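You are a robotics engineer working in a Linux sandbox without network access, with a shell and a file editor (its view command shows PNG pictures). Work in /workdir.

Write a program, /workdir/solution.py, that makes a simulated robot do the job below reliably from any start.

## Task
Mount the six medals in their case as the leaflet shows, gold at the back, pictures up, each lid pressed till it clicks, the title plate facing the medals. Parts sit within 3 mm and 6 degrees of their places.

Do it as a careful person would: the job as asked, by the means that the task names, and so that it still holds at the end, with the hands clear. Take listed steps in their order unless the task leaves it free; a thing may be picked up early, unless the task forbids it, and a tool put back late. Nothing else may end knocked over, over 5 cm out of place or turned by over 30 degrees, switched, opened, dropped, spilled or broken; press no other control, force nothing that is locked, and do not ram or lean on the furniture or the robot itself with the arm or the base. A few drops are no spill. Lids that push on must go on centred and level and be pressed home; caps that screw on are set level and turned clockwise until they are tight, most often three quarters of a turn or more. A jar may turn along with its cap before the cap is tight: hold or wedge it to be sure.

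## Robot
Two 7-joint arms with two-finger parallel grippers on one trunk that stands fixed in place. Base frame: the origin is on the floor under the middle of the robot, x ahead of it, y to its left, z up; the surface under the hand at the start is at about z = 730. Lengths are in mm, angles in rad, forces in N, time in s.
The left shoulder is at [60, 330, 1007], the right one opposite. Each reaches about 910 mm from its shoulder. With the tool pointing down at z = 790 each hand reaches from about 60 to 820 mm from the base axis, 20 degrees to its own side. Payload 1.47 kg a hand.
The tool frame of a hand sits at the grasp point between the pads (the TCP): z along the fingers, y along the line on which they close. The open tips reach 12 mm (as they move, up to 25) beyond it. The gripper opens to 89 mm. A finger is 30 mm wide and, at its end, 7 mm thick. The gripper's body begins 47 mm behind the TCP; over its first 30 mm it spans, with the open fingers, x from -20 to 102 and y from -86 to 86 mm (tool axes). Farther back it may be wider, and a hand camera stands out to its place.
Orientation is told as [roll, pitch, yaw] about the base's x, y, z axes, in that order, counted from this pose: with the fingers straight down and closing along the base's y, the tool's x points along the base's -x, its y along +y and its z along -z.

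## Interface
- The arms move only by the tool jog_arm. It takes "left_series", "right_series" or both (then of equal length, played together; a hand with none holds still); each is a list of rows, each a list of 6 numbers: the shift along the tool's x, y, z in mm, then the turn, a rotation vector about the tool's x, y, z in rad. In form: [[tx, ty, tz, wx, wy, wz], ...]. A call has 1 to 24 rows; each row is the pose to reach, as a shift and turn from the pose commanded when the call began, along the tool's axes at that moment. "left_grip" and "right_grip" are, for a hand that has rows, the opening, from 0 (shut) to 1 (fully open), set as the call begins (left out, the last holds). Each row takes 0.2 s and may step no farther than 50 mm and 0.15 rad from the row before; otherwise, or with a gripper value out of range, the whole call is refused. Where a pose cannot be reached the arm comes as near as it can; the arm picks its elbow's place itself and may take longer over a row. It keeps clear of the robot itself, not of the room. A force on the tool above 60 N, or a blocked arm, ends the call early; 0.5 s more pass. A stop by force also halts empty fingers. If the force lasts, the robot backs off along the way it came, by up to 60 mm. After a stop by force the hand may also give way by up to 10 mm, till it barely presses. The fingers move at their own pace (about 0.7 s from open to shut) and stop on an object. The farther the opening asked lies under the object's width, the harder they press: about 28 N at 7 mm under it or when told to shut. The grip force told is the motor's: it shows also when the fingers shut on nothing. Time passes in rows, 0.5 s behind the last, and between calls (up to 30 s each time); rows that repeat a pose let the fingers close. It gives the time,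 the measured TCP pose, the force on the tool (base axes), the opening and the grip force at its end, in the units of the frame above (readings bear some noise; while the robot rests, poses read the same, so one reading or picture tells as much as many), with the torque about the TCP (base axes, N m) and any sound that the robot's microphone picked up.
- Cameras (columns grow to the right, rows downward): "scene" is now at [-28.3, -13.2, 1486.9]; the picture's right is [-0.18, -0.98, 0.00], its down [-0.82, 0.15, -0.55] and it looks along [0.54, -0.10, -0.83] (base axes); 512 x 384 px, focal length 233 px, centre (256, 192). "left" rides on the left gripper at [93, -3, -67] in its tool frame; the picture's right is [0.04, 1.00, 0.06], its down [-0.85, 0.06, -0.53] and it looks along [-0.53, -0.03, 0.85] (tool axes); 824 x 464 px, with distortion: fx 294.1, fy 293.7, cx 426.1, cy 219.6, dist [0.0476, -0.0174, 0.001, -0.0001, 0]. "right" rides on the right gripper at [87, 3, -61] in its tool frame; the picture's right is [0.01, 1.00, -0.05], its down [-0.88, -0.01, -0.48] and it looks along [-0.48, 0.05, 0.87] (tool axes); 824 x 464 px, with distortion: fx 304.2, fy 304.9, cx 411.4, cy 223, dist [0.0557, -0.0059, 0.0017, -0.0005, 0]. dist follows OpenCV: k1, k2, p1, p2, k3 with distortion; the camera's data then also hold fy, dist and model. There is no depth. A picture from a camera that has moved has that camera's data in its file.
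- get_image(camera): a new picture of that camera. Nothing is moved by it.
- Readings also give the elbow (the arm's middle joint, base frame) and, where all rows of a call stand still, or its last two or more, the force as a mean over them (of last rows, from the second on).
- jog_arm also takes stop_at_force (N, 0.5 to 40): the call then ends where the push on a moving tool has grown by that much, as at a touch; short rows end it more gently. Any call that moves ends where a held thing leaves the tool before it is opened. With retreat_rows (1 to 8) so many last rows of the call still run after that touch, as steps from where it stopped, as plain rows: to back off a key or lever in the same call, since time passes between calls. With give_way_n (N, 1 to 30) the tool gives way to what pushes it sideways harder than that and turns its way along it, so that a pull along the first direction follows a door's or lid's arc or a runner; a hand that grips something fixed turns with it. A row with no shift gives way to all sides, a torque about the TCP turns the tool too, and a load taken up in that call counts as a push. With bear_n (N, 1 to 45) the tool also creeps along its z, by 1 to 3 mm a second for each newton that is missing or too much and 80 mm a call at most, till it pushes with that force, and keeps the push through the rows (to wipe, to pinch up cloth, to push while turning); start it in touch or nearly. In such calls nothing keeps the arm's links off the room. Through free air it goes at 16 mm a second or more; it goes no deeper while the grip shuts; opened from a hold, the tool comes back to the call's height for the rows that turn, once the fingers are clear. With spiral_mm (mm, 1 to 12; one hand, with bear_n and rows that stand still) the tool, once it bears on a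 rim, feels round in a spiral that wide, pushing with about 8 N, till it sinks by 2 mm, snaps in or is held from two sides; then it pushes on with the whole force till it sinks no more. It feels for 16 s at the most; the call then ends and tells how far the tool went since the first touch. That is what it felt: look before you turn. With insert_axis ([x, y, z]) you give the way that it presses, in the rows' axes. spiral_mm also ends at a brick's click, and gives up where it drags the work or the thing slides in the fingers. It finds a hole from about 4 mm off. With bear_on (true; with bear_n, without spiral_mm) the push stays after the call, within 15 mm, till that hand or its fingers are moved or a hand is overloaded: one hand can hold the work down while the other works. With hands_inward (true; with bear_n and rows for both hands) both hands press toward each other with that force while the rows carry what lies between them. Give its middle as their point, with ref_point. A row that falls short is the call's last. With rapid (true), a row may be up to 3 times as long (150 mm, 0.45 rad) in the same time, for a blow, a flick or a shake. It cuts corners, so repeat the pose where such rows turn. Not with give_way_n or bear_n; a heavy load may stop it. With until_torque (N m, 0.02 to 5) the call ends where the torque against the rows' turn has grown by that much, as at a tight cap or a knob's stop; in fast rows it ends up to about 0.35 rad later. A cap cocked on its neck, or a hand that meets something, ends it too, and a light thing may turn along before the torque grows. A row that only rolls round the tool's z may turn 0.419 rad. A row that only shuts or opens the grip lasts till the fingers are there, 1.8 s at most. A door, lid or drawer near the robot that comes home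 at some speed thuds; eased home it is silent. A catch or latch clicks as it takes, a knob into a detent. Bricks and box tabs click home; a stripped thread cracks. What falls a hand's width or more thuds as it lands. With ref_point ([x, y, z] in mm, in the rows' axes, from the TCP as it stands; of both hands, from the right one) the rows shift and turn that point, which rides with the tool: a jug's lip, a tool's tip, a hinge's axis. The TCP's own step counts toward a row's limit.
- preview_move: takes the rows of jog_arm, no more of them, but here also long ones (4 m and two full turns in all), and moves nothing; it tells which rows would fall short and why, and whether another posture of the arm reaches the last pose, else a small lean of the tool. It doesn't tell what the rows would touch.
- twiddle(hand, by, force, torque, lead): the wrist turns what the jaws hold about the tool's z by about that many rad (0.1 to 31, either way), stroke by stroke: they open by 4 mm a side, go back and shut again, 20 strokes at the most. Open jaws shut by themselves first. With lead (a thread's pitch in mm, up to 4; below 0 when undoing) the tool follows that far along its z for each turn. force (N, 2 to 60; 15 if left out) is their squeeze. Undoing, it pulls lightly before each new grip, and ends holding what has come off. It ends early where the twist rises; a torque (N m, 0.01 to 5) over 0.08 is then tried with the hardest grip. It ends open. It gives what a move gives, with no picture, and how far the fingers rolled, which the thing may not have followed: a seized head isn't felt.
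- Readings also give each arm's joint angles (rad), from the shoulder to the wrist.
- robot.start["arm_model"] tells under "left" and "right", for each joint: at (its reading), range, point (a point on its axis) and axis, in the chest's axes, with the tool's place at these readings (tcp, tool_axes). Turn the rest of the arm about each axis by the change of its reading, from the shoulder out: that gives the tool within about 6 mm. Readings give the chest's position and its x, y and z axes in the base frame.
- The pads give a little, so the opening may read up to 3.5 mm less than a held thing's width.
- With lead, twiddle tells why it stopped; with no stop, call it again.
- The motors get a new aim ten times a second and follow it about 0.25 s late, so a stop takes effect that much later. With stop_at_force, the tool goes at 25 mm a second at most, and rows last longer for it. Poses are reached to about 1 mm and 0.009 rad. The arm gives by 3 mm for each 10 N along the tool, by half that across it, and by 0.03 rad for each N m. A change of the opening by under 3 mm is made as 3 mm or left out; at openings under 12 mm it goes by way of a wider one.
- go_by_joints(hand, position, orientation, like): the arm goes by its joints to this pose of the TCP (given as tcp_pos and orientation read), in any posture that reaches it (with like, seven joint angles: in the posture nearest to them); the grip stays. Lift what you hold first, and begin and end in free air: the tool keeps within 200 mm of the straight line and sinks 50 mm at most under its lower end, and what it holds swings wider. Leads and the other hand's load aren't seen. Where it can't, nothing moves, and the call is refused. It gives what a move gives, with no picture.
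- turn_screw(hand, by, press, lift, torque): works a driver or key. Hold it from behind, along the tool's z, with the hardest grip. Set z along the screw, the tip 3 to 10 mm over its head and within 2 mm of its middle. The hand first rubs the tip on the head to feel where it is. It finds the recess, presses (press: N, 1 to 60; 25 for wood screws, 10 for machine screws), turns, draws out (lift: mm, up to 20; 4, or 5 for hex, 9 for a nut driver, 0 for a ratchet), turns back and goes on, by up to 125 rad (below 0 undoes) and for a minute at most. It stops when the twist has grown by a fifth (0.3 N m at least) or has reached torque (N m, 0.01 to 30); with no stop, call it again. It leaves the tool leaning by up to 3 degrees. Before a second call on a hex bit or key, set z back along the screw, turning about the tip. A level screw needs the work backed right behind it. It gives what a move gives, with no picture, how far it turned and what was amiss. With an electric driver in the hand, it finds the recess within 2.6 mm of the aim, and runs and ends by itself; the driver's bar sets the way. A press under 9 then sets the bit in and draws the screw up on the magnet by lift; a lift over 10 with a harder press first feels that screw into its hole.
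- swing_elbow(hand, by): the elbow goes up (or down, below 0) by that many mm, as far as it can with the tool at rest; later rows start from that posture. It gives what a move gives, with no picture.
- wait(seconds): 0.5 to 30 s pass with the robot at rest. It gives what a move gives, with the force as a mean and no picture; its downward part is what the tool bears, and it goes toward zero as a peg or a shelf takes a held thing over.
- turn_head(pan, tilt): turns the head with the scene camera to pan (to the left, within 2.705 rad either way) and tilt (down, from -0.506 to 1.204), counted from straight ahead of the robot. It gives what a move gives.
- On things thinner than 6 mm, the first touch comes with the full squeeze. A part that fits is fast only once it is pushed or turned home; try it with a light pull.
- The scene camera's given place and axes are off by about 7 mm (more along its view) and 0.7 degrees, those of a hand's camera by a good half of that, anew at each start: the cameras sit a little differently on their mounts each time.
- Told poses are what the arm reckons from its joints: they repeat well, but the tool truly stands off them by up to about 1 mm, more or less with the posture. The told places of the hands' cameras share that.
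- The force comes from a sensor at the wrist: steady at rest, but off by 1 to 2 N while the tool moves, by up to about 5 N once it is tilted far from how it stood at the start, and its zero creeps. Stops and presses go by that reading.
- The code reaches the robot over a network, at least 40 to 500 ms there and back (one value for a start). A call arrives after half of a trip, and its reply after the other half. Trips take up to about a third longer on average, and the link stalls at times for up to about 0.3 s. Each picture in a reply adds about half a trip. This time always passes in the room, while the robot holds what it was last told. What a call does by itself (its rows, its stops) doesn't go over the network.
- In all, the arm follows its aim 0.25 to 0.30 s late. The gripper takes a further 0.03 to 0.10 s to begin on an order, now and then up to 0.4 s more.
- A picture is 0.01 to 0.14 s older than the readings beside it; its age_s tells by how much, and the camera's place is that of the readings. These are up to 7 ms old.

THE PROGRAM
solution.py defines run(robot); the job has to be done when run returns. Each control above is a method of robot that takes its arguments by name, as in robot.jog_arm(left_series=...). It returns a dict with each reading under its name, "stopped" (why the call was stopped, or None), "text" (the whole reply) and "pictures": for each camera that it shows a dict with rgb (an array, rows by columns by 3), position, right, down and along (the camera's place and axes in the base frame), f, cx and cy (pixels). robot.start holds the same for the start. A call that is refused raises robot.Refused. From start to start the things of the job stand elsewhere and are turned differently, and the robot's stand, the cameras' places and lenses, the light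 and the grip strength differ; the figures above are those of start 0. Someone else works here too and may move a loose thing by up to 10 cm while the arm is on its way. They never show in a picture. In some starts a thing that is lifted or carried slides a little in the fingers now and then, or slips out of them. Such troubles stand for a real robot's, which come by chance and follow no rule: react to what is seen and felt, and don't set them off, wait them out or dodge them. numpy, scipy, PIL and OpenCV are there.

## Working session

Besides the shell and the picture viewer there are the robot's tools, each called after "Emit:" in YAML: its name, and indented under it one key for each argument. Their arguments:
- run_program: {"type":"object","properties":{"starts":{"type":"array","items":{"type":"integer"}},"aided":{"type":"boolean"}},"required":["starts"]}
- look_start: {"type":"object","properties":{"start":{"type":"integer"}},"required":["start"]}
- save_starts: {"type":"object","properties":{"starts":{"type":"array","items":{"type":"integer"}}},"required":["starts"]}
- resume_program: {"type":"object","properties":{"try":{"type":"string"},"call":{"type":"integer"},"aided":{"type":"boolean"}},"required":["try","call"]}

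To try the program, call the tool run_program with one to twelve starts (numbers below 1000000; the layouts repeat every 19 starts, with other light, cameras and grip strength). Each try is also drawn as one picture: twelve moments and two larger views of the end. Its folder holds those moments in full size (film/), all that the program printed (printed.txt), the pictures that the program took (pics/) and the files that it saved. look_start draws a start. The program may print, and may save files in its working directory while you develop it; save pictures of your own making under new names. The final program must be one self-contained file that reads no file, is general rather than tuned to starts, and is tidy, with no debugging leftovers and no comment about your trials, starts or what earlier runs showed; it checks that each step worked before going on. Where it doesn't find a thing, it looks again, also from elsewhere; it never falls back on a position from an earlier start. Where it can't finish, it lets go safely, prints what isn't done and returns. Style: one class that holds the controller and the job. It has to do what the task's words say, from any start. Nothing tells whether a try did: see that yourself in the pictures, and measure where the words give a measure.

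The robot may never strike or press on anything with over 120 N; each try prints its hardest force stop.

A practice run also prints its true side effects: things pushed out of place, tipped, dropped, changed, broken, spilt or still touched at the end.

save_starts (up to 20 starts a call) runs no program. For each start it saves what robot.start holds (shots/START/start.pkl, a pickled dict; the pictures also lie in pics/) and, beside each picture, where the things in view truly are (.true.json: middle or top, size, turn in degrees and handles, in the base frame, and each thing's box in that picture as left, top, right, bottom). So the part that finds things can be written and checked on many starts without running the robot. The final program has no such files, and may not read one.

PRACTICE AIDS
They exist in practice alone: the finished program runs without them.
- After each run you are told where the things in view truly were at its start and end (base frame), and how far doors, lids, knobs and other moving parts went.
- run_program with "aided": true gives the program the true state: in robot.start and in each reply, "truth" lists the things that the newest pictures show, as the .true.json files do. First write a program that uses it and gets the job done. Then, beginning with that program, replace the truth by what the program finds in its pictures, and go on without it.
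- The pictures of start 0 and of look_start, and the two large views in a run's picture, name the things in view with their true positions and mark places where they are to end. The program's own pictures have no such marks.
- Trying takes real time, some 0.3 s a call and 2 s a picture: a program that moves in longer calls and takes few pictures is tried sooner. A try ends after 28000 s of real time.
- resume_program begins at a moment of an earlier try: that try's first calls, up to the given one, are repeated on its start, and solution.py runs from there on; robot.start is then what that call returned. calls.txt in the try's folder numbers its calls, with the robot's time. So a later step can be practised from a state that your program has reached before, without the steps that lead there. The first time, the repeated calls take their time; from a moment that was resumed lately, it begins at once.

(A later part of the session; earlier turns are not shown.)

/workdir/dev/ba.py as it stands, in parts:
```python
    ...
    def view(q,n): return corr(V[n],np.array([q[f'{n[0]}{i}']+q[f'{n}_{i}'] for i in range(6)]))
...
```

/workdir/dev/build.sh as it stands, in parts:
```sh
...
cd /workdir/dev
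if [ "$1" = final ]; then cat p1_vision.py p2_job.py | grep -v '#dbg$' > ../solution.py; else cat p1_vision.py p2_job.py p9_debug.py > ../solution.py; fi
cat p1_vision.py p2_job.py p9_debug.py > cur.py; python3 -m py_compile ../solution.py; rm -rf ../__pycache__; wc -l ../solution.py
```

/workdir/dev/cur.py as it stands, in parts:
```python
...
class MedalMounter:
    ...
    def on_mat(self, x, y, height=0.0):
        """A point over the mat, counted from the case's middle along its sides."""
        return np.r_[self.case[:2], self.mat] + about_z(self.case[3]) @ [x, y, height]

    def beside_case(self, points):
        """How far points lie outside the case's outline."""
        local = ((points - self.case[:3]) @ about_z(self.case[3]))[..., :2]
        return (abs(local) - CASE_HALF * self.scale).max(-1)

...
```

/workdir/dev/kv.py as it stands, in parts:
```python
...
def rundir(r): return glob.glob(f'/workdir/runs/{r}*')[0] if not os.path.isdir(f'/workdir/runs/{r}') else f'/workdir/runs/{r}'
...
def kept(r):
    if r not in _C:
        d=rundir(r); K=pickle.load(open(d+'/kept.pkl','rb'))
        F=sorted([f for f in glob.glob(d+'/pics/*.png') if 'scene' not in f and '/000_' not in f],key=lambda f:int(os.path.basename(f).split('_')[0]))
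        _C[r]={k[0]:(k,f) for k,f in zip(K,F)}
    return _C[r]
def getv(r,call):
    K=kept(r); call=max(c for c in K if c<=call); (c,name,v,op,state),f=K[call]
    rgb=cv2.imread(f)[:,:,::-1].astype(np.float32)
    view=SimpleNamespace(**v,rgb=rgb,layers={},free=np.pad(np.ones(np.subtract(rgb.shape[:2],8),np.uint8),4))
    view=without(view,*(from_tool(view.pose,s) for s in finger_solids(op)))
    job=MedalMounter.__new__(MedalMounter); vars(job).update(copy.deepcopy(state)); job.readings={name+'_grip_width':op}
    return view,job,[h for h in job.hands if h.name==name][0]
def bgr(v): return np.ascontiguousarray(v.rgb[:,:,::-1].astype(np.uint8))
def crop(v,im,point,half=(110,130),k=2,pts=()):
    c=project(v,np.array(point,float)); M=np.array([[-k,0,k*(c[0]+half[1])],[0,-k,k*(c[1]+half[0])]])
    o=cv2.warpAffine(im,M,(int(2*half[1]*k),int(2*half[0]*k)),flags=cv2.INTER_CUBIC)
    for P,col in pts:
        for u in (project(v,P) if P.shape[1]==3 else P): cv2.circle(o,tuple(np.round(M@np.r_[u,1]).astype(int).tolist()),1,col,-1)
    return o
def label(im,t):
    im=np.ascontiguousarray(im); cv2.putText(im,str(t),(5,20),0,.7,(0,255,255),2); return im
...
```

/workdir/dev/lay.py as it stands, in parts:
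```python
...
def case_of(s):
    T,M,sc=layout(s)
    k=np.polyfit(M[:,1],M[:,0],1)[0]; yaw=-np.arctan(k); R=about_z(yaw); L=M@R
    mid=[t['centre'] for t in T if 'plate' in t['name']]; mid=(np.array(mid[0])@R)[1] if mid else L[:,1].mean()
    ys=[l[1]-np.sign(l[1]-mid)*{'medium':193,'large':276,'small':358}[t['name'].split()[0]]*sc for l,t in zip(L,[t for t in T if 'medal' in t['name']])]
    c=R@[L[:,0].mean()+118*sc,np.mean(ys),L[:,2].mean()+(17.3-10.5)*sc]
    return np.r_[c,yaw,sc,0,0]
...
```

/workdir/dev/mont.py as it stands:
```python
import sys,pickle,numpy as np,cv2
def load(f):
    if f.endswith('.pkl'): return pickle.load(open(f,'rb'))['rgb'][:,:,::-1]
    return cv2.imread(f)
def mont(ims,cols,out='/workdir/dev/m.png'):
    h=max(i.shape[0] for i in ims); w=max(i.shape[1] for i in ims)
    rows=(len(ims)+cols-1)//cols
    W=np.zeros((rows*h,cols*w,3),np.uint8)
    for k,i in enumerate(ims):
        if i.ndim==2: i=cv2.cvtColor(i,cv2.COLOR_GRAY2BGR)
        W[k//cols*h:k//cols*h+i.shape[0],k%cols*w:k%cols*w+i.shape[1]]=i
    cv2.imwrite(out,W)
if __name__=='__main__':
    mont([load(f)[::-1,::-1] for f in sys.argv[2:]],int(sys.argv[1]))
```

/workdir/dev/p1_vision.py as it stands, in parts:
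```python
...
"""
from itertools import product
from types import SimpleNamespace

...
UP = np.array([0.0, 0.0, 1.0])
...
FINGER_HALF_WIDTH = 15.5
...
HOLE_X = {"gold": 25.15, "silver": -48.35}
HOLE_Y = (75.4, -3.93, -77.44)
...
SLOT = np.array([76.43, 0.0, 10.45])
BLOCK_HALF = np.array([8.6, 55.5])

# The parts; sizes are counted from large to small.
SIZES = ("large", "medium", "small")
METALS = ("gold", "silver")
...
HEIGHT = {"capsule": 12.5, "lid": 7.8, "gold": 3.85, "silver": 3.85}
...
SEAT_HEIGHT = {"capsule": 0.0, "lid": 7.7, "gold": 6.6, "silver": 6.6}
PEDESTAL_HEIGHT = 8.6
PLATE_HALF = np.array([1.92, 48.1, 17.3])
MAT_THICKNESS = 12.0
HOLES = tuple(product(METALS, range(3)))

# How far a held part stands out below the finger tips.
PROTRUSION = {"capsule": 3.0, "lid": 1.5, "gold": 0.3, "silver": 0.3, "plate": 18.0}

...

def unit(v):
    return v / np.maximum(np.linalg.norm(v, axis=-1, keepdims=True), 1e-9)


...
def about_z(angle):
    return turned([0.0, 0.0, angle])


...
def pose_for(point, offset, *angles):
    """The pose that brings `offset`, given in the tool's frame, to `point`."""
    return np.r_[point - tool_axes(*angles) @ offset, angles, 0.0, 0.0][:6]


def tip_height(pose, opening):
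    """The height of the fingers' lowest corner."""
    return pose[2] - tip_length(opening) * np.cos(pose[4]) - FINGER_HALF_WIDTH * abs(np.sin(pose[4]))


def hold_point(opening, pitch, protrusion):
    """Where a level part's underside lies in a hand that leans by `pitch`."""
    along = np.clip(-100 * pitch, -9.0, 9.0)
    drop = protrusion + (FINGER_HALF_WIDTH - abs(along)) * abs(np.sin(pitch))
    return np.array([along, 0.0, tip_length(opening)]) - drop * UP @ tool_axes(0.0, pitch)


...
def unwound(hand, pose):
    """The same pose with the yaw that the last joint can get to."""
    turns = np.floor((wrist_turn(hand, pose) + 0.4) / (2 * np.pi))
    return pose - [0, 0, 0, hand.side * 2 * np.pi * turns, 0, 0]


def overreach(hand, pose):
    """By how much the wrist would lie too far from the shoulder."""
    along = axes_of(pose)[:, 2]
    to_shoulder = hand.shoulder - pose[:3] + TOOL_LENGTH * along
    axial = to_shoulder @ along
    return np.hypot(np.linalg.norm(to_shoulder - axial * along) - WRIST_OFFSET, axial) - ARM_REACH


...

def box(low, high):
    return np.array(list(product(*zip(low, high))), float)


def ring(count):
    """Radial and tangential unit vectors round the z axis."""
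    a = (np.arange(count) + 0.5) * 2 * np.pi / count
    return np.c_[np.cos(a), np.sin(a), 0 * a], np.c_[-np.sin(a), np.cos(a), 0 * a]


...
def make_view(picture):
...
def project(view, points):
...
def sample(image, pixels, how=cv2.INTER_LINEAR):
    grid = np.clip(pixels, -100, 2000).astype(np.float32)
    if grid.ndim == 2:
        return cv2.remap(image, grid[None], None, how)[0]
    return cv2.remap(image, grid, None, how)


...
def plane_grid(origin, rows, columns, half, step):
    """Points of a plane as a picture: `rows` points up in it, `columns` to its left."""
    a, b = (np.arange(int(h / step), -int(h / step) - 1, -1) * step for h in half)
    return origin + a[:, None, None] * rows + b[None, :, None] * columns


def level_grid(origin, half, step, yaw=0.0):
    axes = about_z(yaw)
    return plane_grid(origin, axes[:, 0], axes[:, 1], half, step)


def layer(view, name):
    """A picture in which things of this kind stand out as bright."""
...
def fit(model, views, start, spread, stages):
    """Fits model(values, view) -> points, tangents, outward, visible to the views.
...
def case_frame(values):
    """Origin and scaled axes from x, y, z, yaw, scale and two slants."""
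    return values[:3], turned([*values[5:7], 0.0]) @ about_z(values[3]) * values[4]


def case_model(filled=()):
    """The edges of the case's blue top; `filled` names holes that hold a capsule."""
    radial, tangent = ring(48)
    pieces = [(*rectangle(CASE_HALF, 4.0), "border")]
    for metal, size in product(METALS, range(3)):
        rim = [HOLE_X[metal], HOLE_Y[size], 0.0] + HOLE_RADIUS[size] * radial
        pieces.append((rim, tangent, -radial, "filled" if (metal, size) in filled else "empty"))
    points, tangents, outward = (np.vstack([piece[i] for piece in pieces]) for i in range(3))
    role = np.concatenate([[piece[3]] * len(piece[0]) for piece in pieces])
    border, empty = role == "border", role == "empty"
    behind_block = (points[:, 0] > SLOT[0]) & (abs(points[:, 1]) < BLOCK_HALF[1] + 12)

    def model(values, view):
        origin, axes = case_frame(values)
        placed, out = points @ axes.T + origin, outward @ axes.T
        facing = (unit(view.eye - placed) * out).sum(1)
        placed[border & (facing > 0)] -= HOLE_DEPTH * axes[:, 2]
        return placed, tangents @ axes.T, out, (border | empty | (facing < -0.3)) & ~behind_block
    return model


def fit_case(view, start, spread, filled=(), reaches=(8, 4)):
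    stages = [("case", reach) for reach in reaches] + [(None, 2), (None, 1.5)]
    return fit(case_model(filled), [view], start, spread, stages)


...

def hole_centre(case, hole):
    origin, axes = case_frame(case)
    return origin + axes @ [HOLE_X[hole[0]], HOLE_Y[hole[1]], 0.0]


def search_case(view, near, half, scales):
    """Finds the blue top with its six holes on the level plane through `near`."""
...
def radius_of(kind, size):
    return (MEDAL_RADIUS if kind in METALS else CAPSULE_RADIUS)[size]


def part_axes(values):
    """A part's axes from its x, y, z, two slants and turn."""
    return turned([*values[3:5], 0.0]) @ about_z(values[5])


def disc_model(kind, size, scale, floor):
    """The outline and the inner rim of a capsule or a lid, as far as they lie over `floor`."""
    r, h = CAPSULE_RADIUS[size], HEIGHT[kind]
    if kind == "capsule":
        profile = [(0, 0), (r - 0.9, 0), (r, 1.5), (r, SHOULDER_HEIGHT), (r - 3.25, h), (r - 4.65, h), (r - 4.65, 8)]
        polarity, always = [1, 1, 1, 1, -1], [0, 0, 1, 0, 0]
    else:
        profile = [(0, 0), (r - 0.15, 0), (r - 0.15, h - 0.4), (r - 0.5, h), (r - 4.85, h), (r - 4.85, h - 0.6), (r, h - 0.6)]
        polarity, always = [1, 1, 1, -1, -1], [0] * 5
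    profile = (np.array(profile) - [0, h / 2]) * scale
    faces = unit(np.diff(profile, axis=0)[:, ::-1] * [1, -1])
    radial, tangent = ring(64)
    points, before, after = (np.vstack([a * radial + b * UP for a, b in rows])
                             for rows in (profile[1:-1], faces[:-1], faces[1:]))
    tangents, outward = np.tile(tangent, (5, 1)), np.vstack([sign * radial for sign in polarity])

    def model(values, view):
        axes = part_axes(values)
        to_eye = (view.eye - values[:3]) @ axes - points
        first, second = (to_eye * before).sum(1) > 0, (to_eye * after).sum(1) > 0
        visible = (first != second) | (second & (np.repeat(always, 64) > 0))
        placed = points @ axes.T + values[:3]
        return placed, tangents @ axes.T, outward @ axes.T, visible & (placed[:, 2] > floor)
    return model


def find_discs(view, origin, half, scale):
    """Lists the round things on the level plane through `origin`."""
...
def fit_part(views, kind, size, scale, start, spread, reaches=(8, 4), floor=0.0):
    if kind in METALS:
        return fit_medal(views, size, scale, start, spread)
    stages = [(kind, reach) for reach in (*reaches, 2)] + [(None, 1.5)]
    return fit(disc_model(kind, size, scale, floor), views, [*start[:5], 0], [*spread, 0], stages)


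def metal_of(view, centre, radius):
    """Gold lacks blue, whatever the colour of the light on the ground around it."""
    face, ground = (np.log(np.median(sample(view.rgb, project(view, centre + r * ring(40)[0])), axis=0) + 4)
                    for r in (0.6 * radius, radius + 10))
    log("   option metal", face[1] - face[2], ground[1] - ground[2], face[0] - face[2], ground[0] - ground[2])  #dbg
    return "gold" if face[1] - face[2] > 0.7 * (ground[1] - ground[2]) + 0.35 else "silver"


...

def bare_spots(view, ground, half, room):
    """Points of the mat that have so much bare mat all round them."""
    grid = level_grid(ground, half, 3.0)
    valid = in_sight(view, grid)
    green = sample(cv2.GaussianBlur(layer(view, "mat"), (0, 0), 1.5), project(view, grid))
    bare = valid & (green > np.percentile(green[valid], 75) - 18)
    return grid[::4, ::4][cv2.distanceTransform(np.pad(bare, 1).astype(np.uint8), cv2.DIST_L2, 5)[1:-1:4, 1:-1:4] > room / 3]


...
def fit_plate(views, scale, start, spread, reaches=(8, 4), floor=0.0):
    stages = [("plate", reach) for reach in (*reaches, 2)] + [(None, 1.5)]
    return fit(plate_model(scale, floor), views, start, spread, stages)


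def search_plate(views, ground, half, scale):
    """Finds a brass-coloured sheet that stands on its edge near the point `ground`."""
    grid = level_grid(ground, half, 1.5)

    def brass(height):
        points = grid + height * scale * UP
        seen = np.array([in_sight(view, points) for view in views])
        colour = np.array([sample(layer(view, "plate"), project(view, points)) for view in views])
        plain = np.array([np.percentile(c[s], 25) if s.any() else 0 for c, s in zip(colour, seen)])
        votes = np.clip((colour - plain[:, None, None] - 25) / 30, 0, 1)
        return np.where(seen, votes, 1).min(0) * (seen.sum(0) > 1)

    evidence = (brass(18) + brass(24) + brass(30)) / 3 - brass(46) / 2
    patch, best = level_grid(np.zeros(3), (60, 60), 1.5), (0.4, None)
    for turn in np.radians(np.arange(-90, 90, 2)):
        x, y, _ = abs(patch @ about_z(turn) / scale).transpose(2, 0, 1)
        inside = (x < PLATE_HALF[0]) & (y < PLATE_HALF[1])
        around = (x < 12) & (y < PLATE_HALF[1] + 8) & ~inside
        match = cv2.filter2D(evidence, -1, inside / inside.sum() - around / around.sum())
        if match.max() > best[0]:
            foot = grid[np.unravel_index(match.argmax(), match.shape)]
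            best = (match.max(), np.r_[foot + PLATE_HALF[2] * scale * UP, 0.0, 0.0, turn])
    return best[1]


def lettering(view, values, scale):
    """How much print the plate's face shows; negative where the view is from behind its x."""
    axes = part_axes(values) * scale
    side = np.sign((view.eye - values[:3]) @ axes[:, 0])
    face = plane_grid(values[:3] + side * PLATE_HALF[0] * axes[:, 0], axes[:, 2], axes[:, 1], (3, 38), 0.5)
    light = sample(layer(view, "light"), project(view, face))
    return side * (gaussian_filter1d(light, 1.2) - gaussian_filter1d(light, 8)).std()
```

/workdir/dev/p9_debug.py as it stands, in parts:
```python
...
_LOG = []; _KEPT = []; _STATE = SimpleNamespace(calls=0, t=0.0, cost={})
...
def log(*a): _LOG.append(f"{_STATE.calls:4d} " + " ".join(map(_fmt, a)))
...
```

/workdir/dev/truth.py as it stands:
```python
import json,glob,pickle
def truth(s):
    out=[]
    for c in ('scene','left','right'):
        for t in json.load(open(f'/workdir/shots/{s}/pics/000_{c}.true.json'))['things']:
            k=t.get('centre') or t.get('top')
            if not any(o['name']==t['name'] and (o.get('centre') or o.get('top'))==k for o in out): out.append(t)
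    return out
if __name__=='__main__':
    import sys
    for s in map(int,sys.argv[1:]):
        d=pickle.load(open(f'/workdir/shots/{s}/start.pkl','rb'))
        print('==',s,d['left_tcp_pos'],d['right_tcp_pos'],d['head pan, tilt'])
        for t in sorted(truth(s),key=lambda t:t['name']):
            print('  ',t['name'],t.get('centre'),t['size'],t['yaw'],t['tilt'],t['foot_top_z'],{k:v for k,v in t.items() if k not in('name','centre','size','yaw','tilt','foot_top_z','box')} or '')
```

View /workdir/dev/m.png

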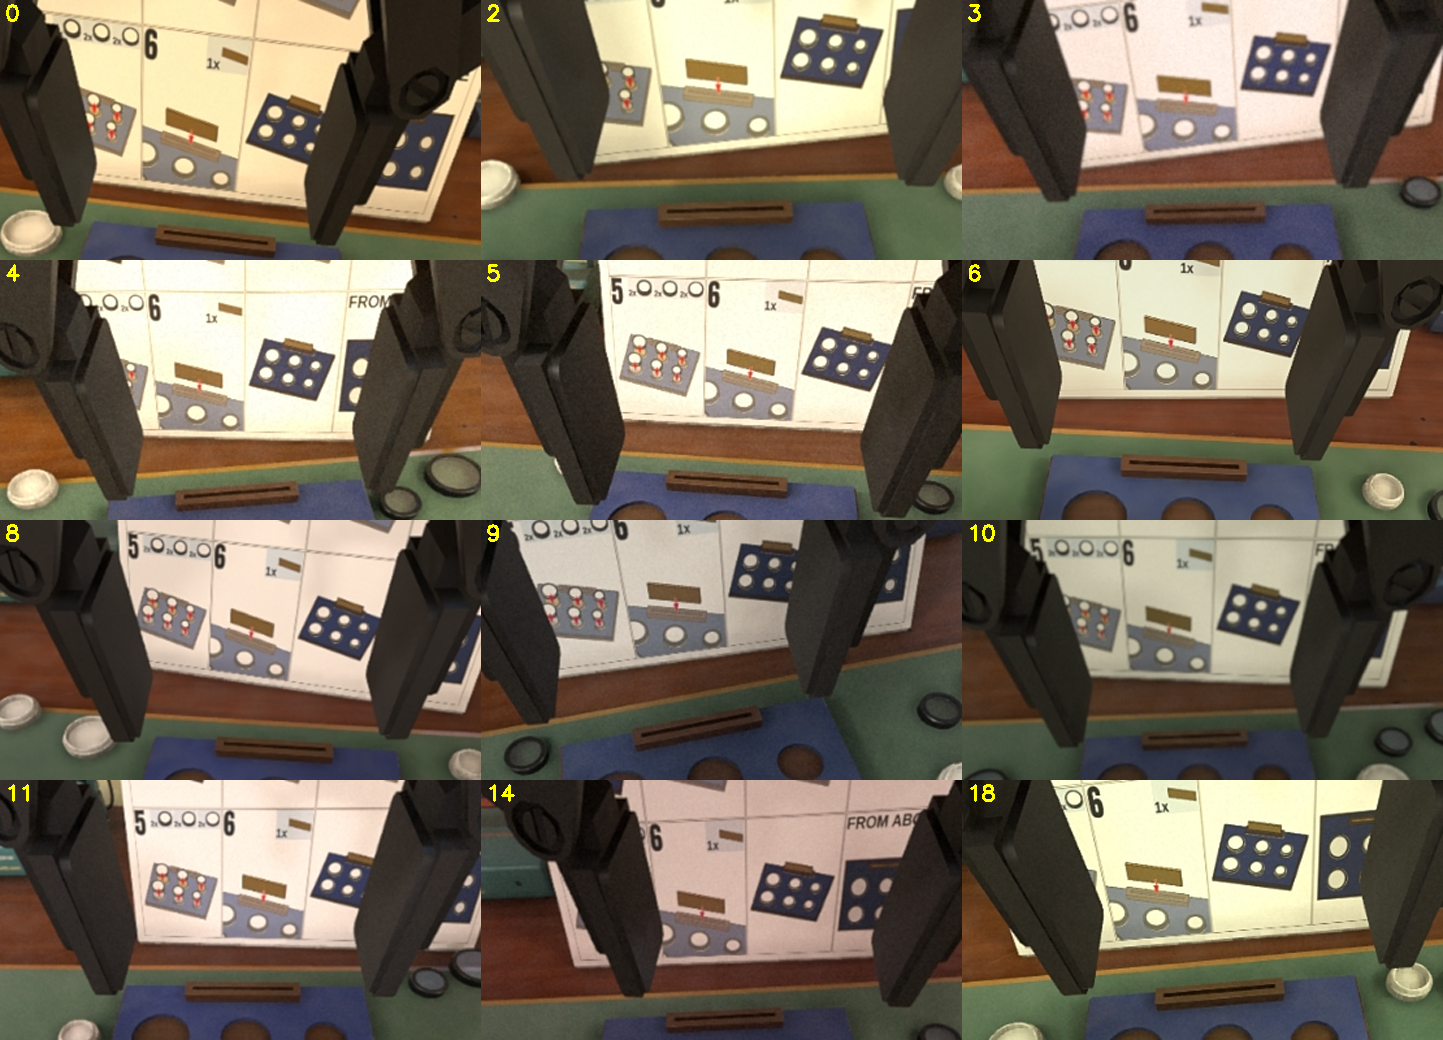

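```bash
cd /workdir/dev && ls ../runs/009_start0/pics | head -8; cat > t20.py <<'E'
from kv import *
from lay import case_of
import json
ims=[]
for s in (0,2,3,4,5,6,8,9,10,11,14,18):
    f=sorted(glob.glob(f'/workdir/runs/009_start{s}/pics/*scene.png'))[-1]
    d=json.load(open(f[:-4]+'.json')); im=cv2.imread(f); d['rgb']=im
    if s==0: print(f,{k:v for k,v in d.items() if k!='rgb'})
    try: v=make_view(d)
    except Exception as e: print(e); break
    c=case_of(s); o,a=case_frame(c); p=project(v,o+a@[215,-30,150])
    M=np.array([[3,0,240-3*p[0]],[0,3,130-3*p[1]]])
    ims.append(label(cv2.warpAffine(im,M,(480,220),flags=cv2.INTER_CUBIC),s))
mont(ims,3)
E
python3 t20.py
```

```text
000_left.json
000_left.png
000_right.json
000_right.png
000_scene.json
000_scene.png
001_left.json
001_left.png
/workdir/runs/009_start0/pics/007_scene.png {'position': [-24.7, -0.2, 1489.6], 'right': [-0.0017, -1.0, 0.0], 'down': [-0.8141, 0.0014, -0.5807], 'along': [0.5807, -0.001, -0.8141], 'f': 233.1, 'cx': 256.0, 'cy': 192.0, 'age_s': 0.038}
```

View /workdir/dev/m.png

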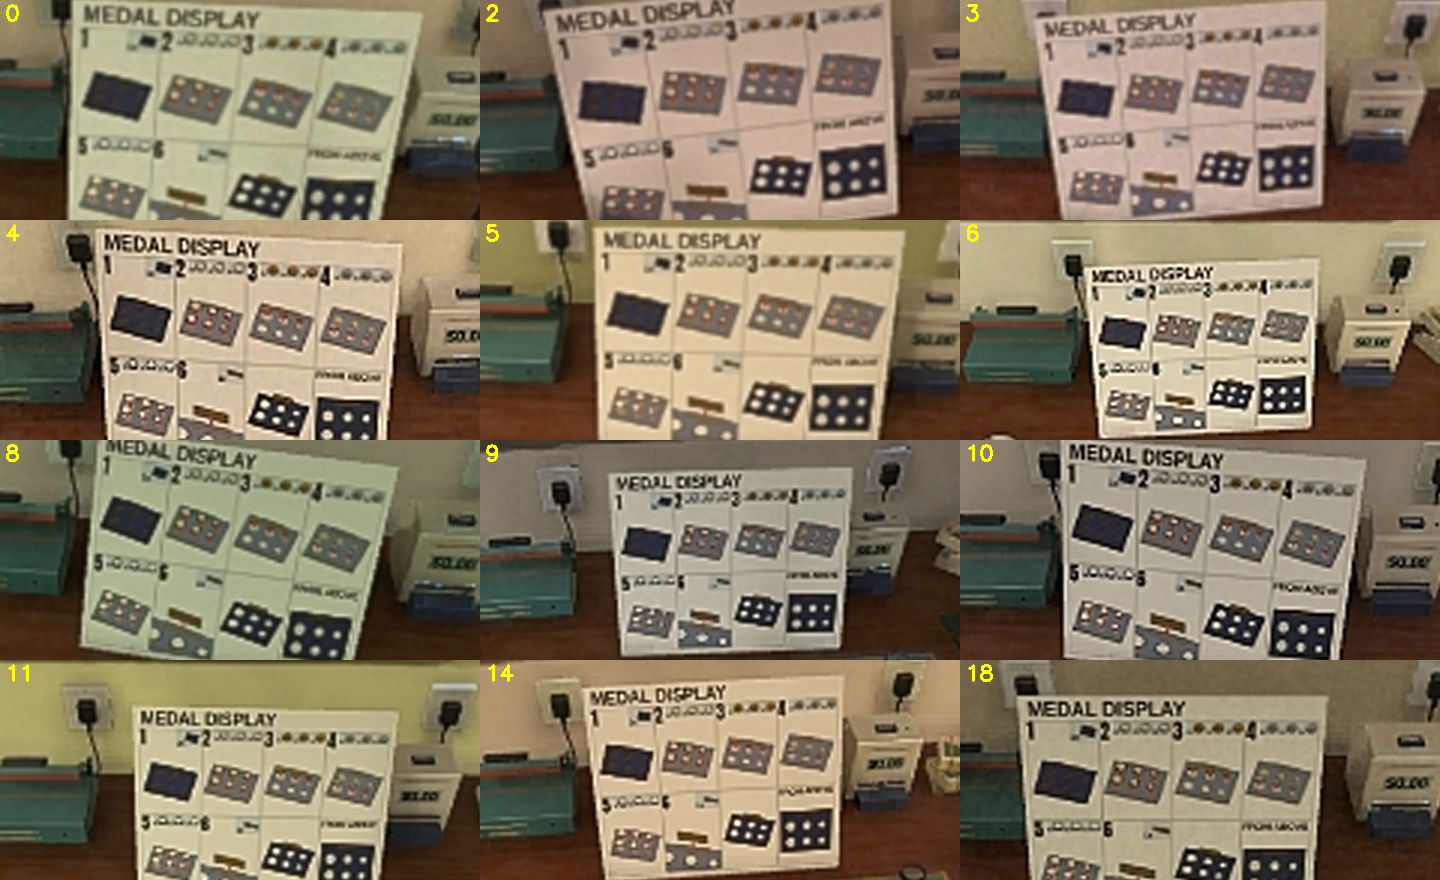

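```bash
cd /workdir/dev && python3 - <<'E'
import re
s=open('p1_vision.py').read()
def rep(a,b,n=1):
    global s
    assert s.count(a)>=1,a
    s=s.replace(a,b) if n==0 else s.replace(a,b,n)
rep('from itertools import product\n','from contextlib import suppress\nfrom itertools import product\n')
rep('''BLOCK_HALF = np.array([8.6, 55.5])
''','''BLOCK_HALF_LENGTH = 55.5

# The mat on which the set is laid out, measured from the case's place on it.
MAT_OUTLINE = np.array([[-188.0, -424.0], [139.0, 424.0]])
MAT_THICKNESS = 12.0
PEDESTALS = [(-118.0, side * y) for side in (1, -1) for y in (193.0, 275.0, 357.0)]
PEDESTAL_HEIGHT = 8.6
RAILS = [(-145.5, y) for y in (-28.0, -14.0, 0.0, 14.0, 28.0)]
''')
rep('''PEDESTAL_HEIGHT = 8.6
PLATE_HALF = np.array([1.92, 48.1, 17.3])
MAT_THICKNESS = 12.0
''','''PLATE_HALF = np.array([1.92, 48.1, 17.3])
''')
rep('{"capsule": 3.0, "lid": 1.5, "gold": 0.3, "silver": 0.3, "plate": 18.0}','{"capsule": 2.4, "lid": 0.0, "gold": -2.6, "silver": -2.6, "plate": 16.0}')
rep('''def tip_height(pose, opening):''','''def path_through(poses, step):
    """The poses with as many between them as a row's limits ask."""
    path = poses[:1]
    for pose in poses[1:]:
        change = pose - path[-1]
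        count = max(np.linalg.norm(change[:3]) / step, abs(change[3:]).sum() / 0.14)
        path += list(np.linspace(path[-1], pose, int(np.ceil(count - 1e-6)) + 1)[1:])
    return path


def tip_height(pose, opening):''')
rep('''    drop = protrusion + (FINGER_HALF_WIDTH - abs(along)) * abs(np.sin(pitch))
''','''    corner = (FINGER_HALF_WIDTH - abs(along)) * abs(np.sin(pitch))
    drop = protrusion if protrusion < 0 else protrusion + corner
''')
rep('''def unit(v):''','''def apart(a, b):
    """The level distance between points."""
    return np.linalg.norm(np.asarray(a)[..., :2] - np.asarray(b)[..., :2], axis=-1)


def unit(v):''')
rep('''def box(low, high):''','''def leaning(hand, point, opening, yaw):
    """A pose with the finger tips at a point, leaning no more than the reach asks."""
    for pitch in np.arange(0.0, -0.46, -0.04):
        pose = pose_for(point, hold_point(opening, pitch, 0.0), yaw, pitch)
        if overreach(hand, pose) < -2:
            break
    return unwound(hand, pose)


def box(low, high):''')
rep('''def case_model(filled=()):
    """The edges of the case's blue top; `filled` names holes that hold a capsule."""
''','''def on_case(values, x, y, z=0.0):
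    origin, axes = case_frame(values)
    return origin + axes @ [x, y, z]


def hole_centre(case, hole, height=0.0):
    return on_case(case, HOLE_X[hole[0]], HOLE_Y[hole[1]], height)


def outside(values, low, high, points):
    """How far points lie outside a rectangle that is given in the case's frame."""
    local = ((points - values[:3]) @ about_z(values[3]))[..., :2]
    return np.maximum(local - np.multiply(high, values[4]), np.multiply(low, values[4]) - local).max(-1)


def case_model(filled, with_walls):
    """The edges of the case's blue top; `filled` names holes that hold a capsule."""
''')
rep('''    for metal, size in product(METALS, range(3)):
        rim =''','''    for metal, size in HOLES:
        rim =''')
rep('''        for metal, size in product(METALS, range(3)):
            shape[''','''        for metal, size in HOLES:
            shape[''')
rep('BLOCK_HALF[1] + 12','BLOCK_HALF_LENGTH + 12')
rep('placed[border & (facing > 0)]','placed[(border | with_walls) & (facing > 0)]')
rep('''    stages = [("case", reach) for reach in reaches] + [(None, 2), (None, 1.5)]
    return fit(case_model(filled), [view], start, spread, stages)
''','''    """Fits first to where the blue ends, then to the holes' sharper rims."""
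    rough = fit(case_model(filled, True), [view], start, spread, [("case", reach) for reach in reaches])
    return fit(case_model(filled, False), [view], rough.values, spread, [(None, 2), (None, 1.5)])
''')
rep('''def hole_centre(case, hole):
    origin, axes = case_frame(case)
    return origin + axes @ [HOLE_X[hole[0]], HOLE_Y[hole[1]], 0.0]


''','')
rep('(r - 0.15, 0), (r - 0.15, h - 0.4)','(r - 0.05, 0), (r - 0.05, h - 0.4)')
i=s.index('def metal_of'); j=s.index('def bare_spots')
s=s[:i]+'''def colour_at(view, centre, radius):
    """The logarithm of a circle's colour, set against the mat's to take out the light."""
    green = layer(view, "mat")[::6, ::6]
    mat = view.rgb[::6, ::6][green >= np.percentile(green, 92)]
    circle = sample(view.rgb, project(view, centre + radius * ring(40)[0]))
    return np.log((np.median(circle, axis=0) + 4) / (np.median(mat, axis=0) + 4))


def identify(views, disc, scale):
    """Tells which part a round thing is and how it lies, or None."""
    _, green, blue = colour_at(views[0], disc.centre, 0.6 * disc.radius)
    kinds = ("capsule", "lid", "gold" if green - blue > 0.15 else "silver")
    options, depth = [], 8.0 if len(views) > 1 else 2.0
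    for slant in (np.zeros(2), *(0.35 * ring(6)[0][:, :2])):
        for kind, size in product(kinds, range(3)):
            radius = radius_of(kind, size) * scale
            if abs(radius + 1 - disc.radius) > 5:
                continue
            start = [*disc.centre, *slant]
            if kind not in METALS:
                start = fit_part(views, kind, size, scale, start, [8, 8, depth, 0.02, 0.02], (16, 10, 6)).values
            found = fit_part(views, kind, size, scale, start, [8, 8, depth, 0.3, 0.3], (6, 4, 3))
            tone = colour_at(views[0], found.values[:3] + HEIGHT[kind] / 2 * UP, radius - 3.3)[1]
            log("   option", kind, size, found.values, found.score, tone, green - blue)  #dbg
            if {"capsule": tone > 0.0, "lid": tone < -0.1}.get(kind, found.score > 0.5):
                options.append(SimpleNamespace(kind=kind, size=size, radius=radius, centre=found.values[:3],
                                               slant=found.values[3:5], turn=found.values[5], score=found.score))
                options[-1].tone, options[-1].yellow = tone, green - blue  #dbg
        if any(part.score > 0.72 for part in options):
            break
    return max(options, key=lambda part: part.score + 0.3 * (part.kind in METALS and part.score > 0.62), default=None)


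'''+s[j:]
open('p1_vision.py','w').write(s)
E
grep -c "NOT SEATED" ../runs/00[89]*/log.txt | tr '\n' ' '; grep -h "pushed plate\|landed plate" ../runs/00[89]*/log.txt | cut -c1-150
cat p1_vision.py p2_v009.bak p9_debug.py > cur.py; nproc
cat > t21.py <<'E'
# identification on all survey views, against the truth
from kv import *
from truth import truth
from multiprocessing import Pool
import re,time
def work(r):
    s=int(r.split('start')[1]); T=truth(s); L=open(rundir(r)+'/log.txt').read().split('\n')
    ends=sorted({int(l.split()[0]) for l in L if ' disc [' in l and int(l.split()[0])<70}); out=[]; views=[]
    for e in ends:
        for c,(x,y) in zip(range(e-6,e+1,2),((-130, 110), (-110, 320), (50, 320), (60, 150))):
            v,j,h=getv(r,c); views.append(v)
            for d in find_discs(v,j.on_mat(x,h.side*y,8.),(170,190),j.scale):
                if j.beside_case(d.centre)<0: continue
                t0=time.process_time(); p=identify([v],d,j.scale); dt=time.process_time()-t0
                t=min(T,key=lambda t:apart(t['centre'],d.centre)); name=t['name'] if apart(t['centre'],d.centre)<12 else '-'
                out.append((s,c,name,p,d.centre,d.score,d.radius,outside(j.case,*MAT_OUTLINE,d.centre),dt))
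    pl=None
    if len(views)==8:
        pl=search_plate(views,j.on_mat(-140,0),(90,160),j.scale); t=[t for t in T if 'plate' in t['name']][0]
        pl=(s,None if pl is None else (pl[:3]-t['centre']).round(1),None if pl is None else round(np.degrees(pl[5])+90-t['yaw']))
    return out,pl
if __name__=='__main__':
    R=[os.path.basename(d) for d in glob.glob('/workdir/runs/00[89]*')]
    res=Pool(4).map(work,R); pickle.dump(res,open('t21.pkl','wb'))
    print([p for o,p in res if p])
    A=sum([o for o,p in res],[]); print(len(A),'cpu',np.percentile([a[-1] for a in A],[50,90,100]))
    G={}
    for s,c,name,p,cen,ds,dr,out,dt in A:
        kind='lid' if 'lid' in name else name.split()[1] if name!='-' else '-'
        ok=p and kind==p.kind and name.startswith(SIZES[p.size])
        if ok: G.setdefault(kind,[]).append((p.score,p.tone,p.yellow))
        elif not(p and name=='-' and p.kind=='lid' and p.score>.8): print(s,c,name,cen.round(),round(ds,2),round(dr),'out',round(out),p and (p.kind,p.size,round(p.score,2),round(float(p.tone),2),p.slant.round(2)))
    for k,g in G.items(): print(k,len(g),np.min(g,0),np.max(g,0))
E
OMP_NUM_THREADS=1 python3 t21.py
```

```text
../runs/008_start1/log.txt:0 ../runs/008_start7/log.txt:0 ../runs/009_start0/log.txt:0 ../runs/009_start10/log.txt:0 ../runs/009_start11/log.txt:0 ../runs/009_start14/log.txt:0 ../runs/009_start18/log.txt:0 ../runs/009_start2/log.txt:0 ../runs/009_start3/log.txt:0 ../runs/009_start4/log.txt:0 ../runs/009_start5/log.txt:0 ../runs/009_start6/log.txt:0 ../runs/009_start8/log.txt:0 ../runs/009_start9/log.txt:0  560   landed plate 0.00 [-0.42 -0.43 9.53 -0.000 -0.005 0.000] [0.8, 0.8, -1.0] [-0.11, 0.15, 0.02]
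 561   pushed plate [-0.42 -0.53 9.63 -0.000 -0.006 -0.004] [0.6, 0.6, -0.5]
 628   landed plate 0.00 [-0.58 -0.51 3.36 0.002 0.004 -0.003] [0.8, -0.2, -1.6] [-0.01, -0.13, 0.07]
 629   pushed plate [-0.58 -0.01 7.26 0.000 -0.003 -0.007] [0.0, -0.1, -0.1]
 676   landed plate 0.03 [-0.52 0.12 4.34 0.005 -0.003 0.003] [0.4, -0.3, -0.1] [-0.06, -0.06, 0.04]
 677   pushed plate [-0.22 0.22 9.44 -0.001 0.002 0.007] [0.4, -0.2, 0.5]
 654   landed plate 0.03 [-0.41 -0.13 9.00 -0.002 -0.007 0.004] [0.3, -0.4, 0.5] [0.15, 0.03, -0.01]
 655   pushed plate [-0.81 -0.13 9.10 -0.002 -0.005 0.004] [0.2, -0.5, 0.7]
2
[(7, array([ -38.5, -169.3,   -0.3]), 5), (3, array([-27.8,  15.6,  -0.5]), 5), (9, array([1. , 0.5, 0.4]), 1), (1, array([-0.4, -0.9, -0.3]), 2), (5, array([-59.1,  32.3,   0.5]), 0), (10, array([ 0.2, -3.2, -0.1]), -2), (6, array([-29.2,  -3. ,  -0.7]), -3)]
353 cpu [0.3   0.725 3.393]
7 28 medium gold medal [446. 186. 752.] 0.58 19 out -76 ('capsule', 2, np.float64(0.7), 0.02, array([-0.68,  0.2 ]))
7 50 - [ 296. -191.  752.] 0.56 19 out 65 ('lid', 2, np.float64(0.52), -1.69, array([0.26, 0.56]))
7 50 - [ 295. -221.  752.] 0.55 15 out 65 None
7 50 - [ 293. -167.  752.] 0.54 15 out 69 None
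7 50 - [ 300. -249.  752.] 0.51 13 out 60 None
7 52 - [ 302. -388.  752.] 0.54 13 out 55 None
7 56 - [743. -57. 752.] 0.74 14 out 50 None
7 56 - [752. -13. 752.] 0.61 14 out 58 None
3 30 - [775.  27. 739.] 0.82 14 out 77 None
3 56 - [767. -10. 739.] 0.76 12 out 71 None
9 56 - [902. -55. 756.] 0.77 13 out 63 None
5 28 large silver medal [478. 251. 742.] 0.54 20 out -69 ('capsule', 1, np.float64(0.64), 0.34, array([-0.37, -0.16]))
5 56 - [787. -84. 743.] 0.74 14 out 73 None
5 56 medium gold medal [ 468. -215.  743.] 0.51 19 out -79 ('lid', 1, np.float64(0.67), -0.59, array([-0.48,  0.17]))
10 30 small silver medal [538. 390. 745.] 0.52 18 out -72 ('capsule', 2, np.float64(0.51), 0.23, array([0.01, 0.38]))
10 30 - [534. 361. 745.] 0.51 19 out -71 ('capsule', 2, np.float64(0.46), 0.09, array([-0.5 ,  0.16]))
10 54 small gold medal [ 529. -293.  744.] 0.58 16 out -63 ('lid', 2, np.float64(0.69), -0.49, array([-0.44,  0.1 ]))
6 28 large silver medal [510. 272. 759.] 0.64 24 out -70 ('lid', 0, np.float64(0.69), -0.62, array([-0.42,  0.05]))
6 56 large gold medal [ 511. -263.  758.] 0.6 22 out -76 ('lid', 0, np.float64(0.76), -0.62, array([0.07, 0.01]))
capsule 106 [ 0.635  0.375 -0.218] [ 0.933  0.976 -0.088]
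gold 55 [ 0.628 -0.595  0.467] [0.953 0.41  1.332]
silver 65 [ 0.674 -0.259 -0.387] [ 0.955  0.83  -0.126]
lid 57 [ 0.881 -1.214 -0.257] [ 0.989 -0.596 -0.074]
```

```bash
cd /workdir/dev && grep -H " plate \[\|title plate was" ../runs/00[89]*/log.txt | grep -v "TRUE\|held\|pushed" | cut -c9-170; cat > t22.py <<'E'
from kv import *
from truth import truth
ims=[]
for r,cs in (('009_start3',(24,50)),('009_start5',(24,50)),('009_start6',(24,50)),('008_start7',(24,50))):
    s=int(r.split('start')[1]); t=[t for t in truth(s) if 'plate' in t['name']][0]
    for c in cs:
        v,j,h=getv(r,c)
        ims.append(label(crop(v,bgr(v),t['centre'],(60,100),1.8),f'{s} {c}'))
        L=cv2.cvtColor(np.clip(layer(v,'plate')*1.6+50,0,255).astype(np.uint8),cv2.COLOR_GRAY2BGR)
        ims.append(crop(v,L,t['centre'],(60,100),1.8))
mont(ims,4)
E
python3 t22.py
```

```text
008_start1/log.txt: 547 plate [412.36 -10.28 758.72 0.000 -0.008 -0.031] 0.77 [1.81 -0.71]
008_start7/log.txt: 608 plate [398.02 6.89 761.57 0.000 -0.004 -0.094] 0.80 [1.67 -0.86]
009_start10/log.txt: 657 plate [485.09 76.65 753.03 0.000 -0.009 -0.314] 0.71 [1.68 -0.72]
009_start3/log.txt: 611 plate [407.33 41.78 747.54 0.000 -0.007 -0.115] 0.72 [2.40 -1.44]
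009_start5/log.txt: 643 plate [340.59 -219.70 751.45 0.000 0.004 -0.045] 0.52 [1.93 -0.96]
009_start6/log.txt: 636 plate [462.77 27.39 766.18 0.000 -0.005 0.058] 0.82 [2.35 -0.40]
009_start9/log.txt: 688 plate [563.51 -33.13 765.43 0.000 0.001 0.196] 0.83 [1.76 -0.89]
```

View /workdir/dev/m.png

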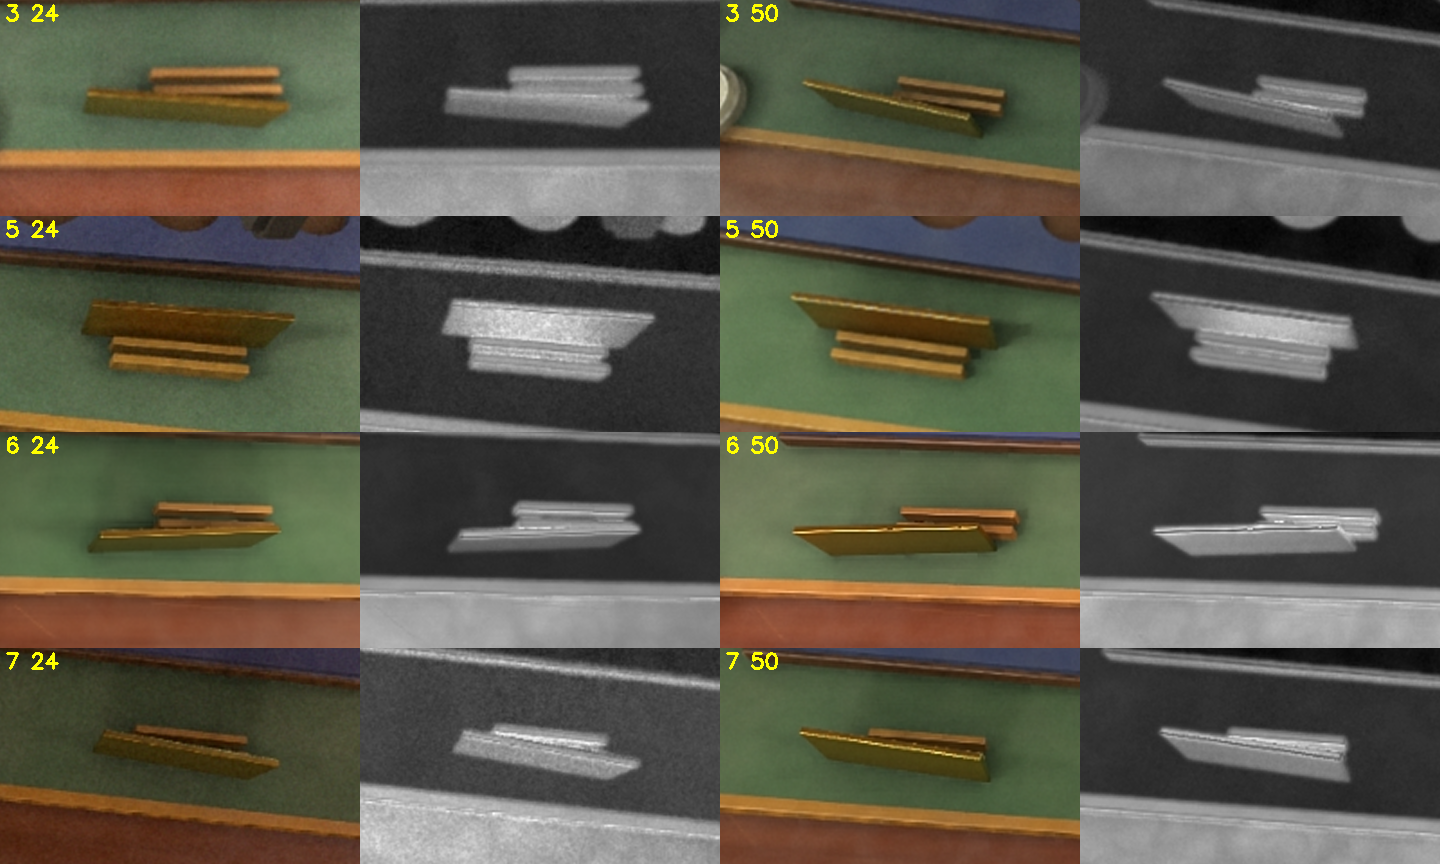

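```bash
cd /workdir/dev && python3 - <<'E'
s=open('p1_vision.py').read()
def rep(a,b):
    global s
    assert s.count(a)==1,a
    s=s.replace(a,b)
rep('green - blue > 0.15','green - blue > 0.17')
rep('{"capsule": tone > 0.0, "lid": tone < -0.1}','{"capsule": tone > 0.15, "lid": tone < -0.3}')
i=s.index('    evidence = (brass(18)'); j=s.index('def lettering')
s=s[:i]+'''    evidence = (brass(18) + brass(24) + brass(30)) / 3 - brass(46) / 2
    patch, best = level_grid(np.zeros(3), (63, 63), 1.5), (0.3, None)
    for turn in np.radians(np.arange(-90, 90, 2)):
        x, y, _ = (patch @ about_z(turn) / scale).transpose(2, 0, 1)
        strips = [(abs(x - at) < PLATE_HALF[0]) & (abs(y) < PLATE_HALF[1]) for at in (0, 9, -9)]
        middle, *sides = (cv2.filter2D(evidence, -1, strip / strip.sum()) for strip in strips)
        match = middle - np.maximum(*sides).clip(0)
        if match.max() > best[0]:
            foot = grid[np.unravel_index(match.argmax(), match.shape)]
            best = (match.max(), np.r_[foot + PLATE_HALF[2] * scale * UP, 0.0, 0.0, turn])
    log("   plate search", best)  #dbg
    return best[1]


'''+s[j:]
open('p1_vision.py','w').write(s)
E
cat p1_vision.py p2_v009.bak p9_debug.py > cur.py
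cat > t22.py <<'E'
from kv import *
from truth import truth
ims=[]
for r,e in (('008_start1',547),('008_start7',608),('009_start10',657),('009_start3',611),('009_start6',636),('009_start9',688),('009_start5',0)):
    s=int(r.split('start')[1]); t=[t for t in truth(s) if 'plate' in t['name']][0]
    K=sorted(kept(r))
    sets=[[24,26,28,30,50,52,54,56]]+([[k for k in K if k<=e][-5:-2]] if e else [])
    for cs in sets:
        V=[getv(r,c)[0] for c in cs]; j=getv(r,cs[-1])[1]
        p=search_plate(V,j.on_mat(-140,0),(130,200),j.scale)
        if p is None: print(s,len(cs),None); continue
        f=fit_plate(V,j.scale,p,[3,3,.3,0,.02,.05],(4,3),j.mat+12)
        print(s,len(cs),cur._LOG[-1][22:27],(p[:3]-t['centre']).round(1),(f.values[:3]-t['centre']).round(1),round(np.degrees(f.values[5])+90-t['yaw'],1),round(f.score,2))
    if e:
        for c in [k for k in K if k<=e][-2:]:
            v=getv(r,c)[0]; axes=part_axes(f.values)*j.scale; side=np.sign((v.eye-f.values[:3])@axes[:,0])
            face=plane_grid(f.values[:3]+side*PLATE_HALF[0]*axes[:,0],axes[:,2],-side*axes[:,1],(20,52),.15)
            ims.append(label(np.clip(sample(v.rgb,project(v,face),cv2.INTER_CUBIC)[:,:,::-1]*1.6,0,255).astype(np.uint8)[20:-80],f'{s} {lettering(v,f.values,j.scale)*100:.2f} d{np.linalg.norm(v.eye-f.values[:3]):.0f}'))
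mont(ims,2)
E
python3 t22.py
```

```text
1 8 0.79  [-0.4 -0.9 -0.3] [ 0.  -0.2 -0.3] -0.3 0.61
1 3 0.72  [-0.8 -0.8 -0.3] [ 0.4 -0.3 -0.3] 0.2 0.77
7 8 0.69  [ -37.  -136.3   -0.3] [ -37.3 -139.7   -0.3] 3.9 0.5
7 3 0.58  [ 1.7 -1.7 -0.3] [ 1.  -0.1 -0.4] -0.4 0.8
10 8 0.70  [ 0.2 -3.2 -0.1] [-0.3  0.1 -0.1] -0.2 0.69
10 3 0.73  [ 0.5  0.  -0.1] [0.1 0.6 0. ] -0.0 0.71
3 8 0.52  [-27.8  21.6  -0.5] [-28.6  20.9  -0.5] 5.2 0.39
3 3 0.51  [ -98.6 -218.7   -0.5] [ -98.5 -217.8   -0.5] 9.4 0.45
6 8 0.59  [-29.2 -24.   -0.7] [-29.3 -25.2  -0.7] -1.1 0.4
6 3 0.73  [ 3.5 -0.8 -0.7] [ 0.8  0.4 -0.8] 0.3 0.82
9 8 0.80  [1.  2.  0.4] [0.1 1.6 0.2] 0.3 0.66
9 3 0.74  [-0.3  2.4  0.4] [-0.5  0.9  0.4] 0.2 0.83
5 8 0.51  [-57.6  53.3   0.5] [-57.8  53.4   0.4] -2.2 0.31
```

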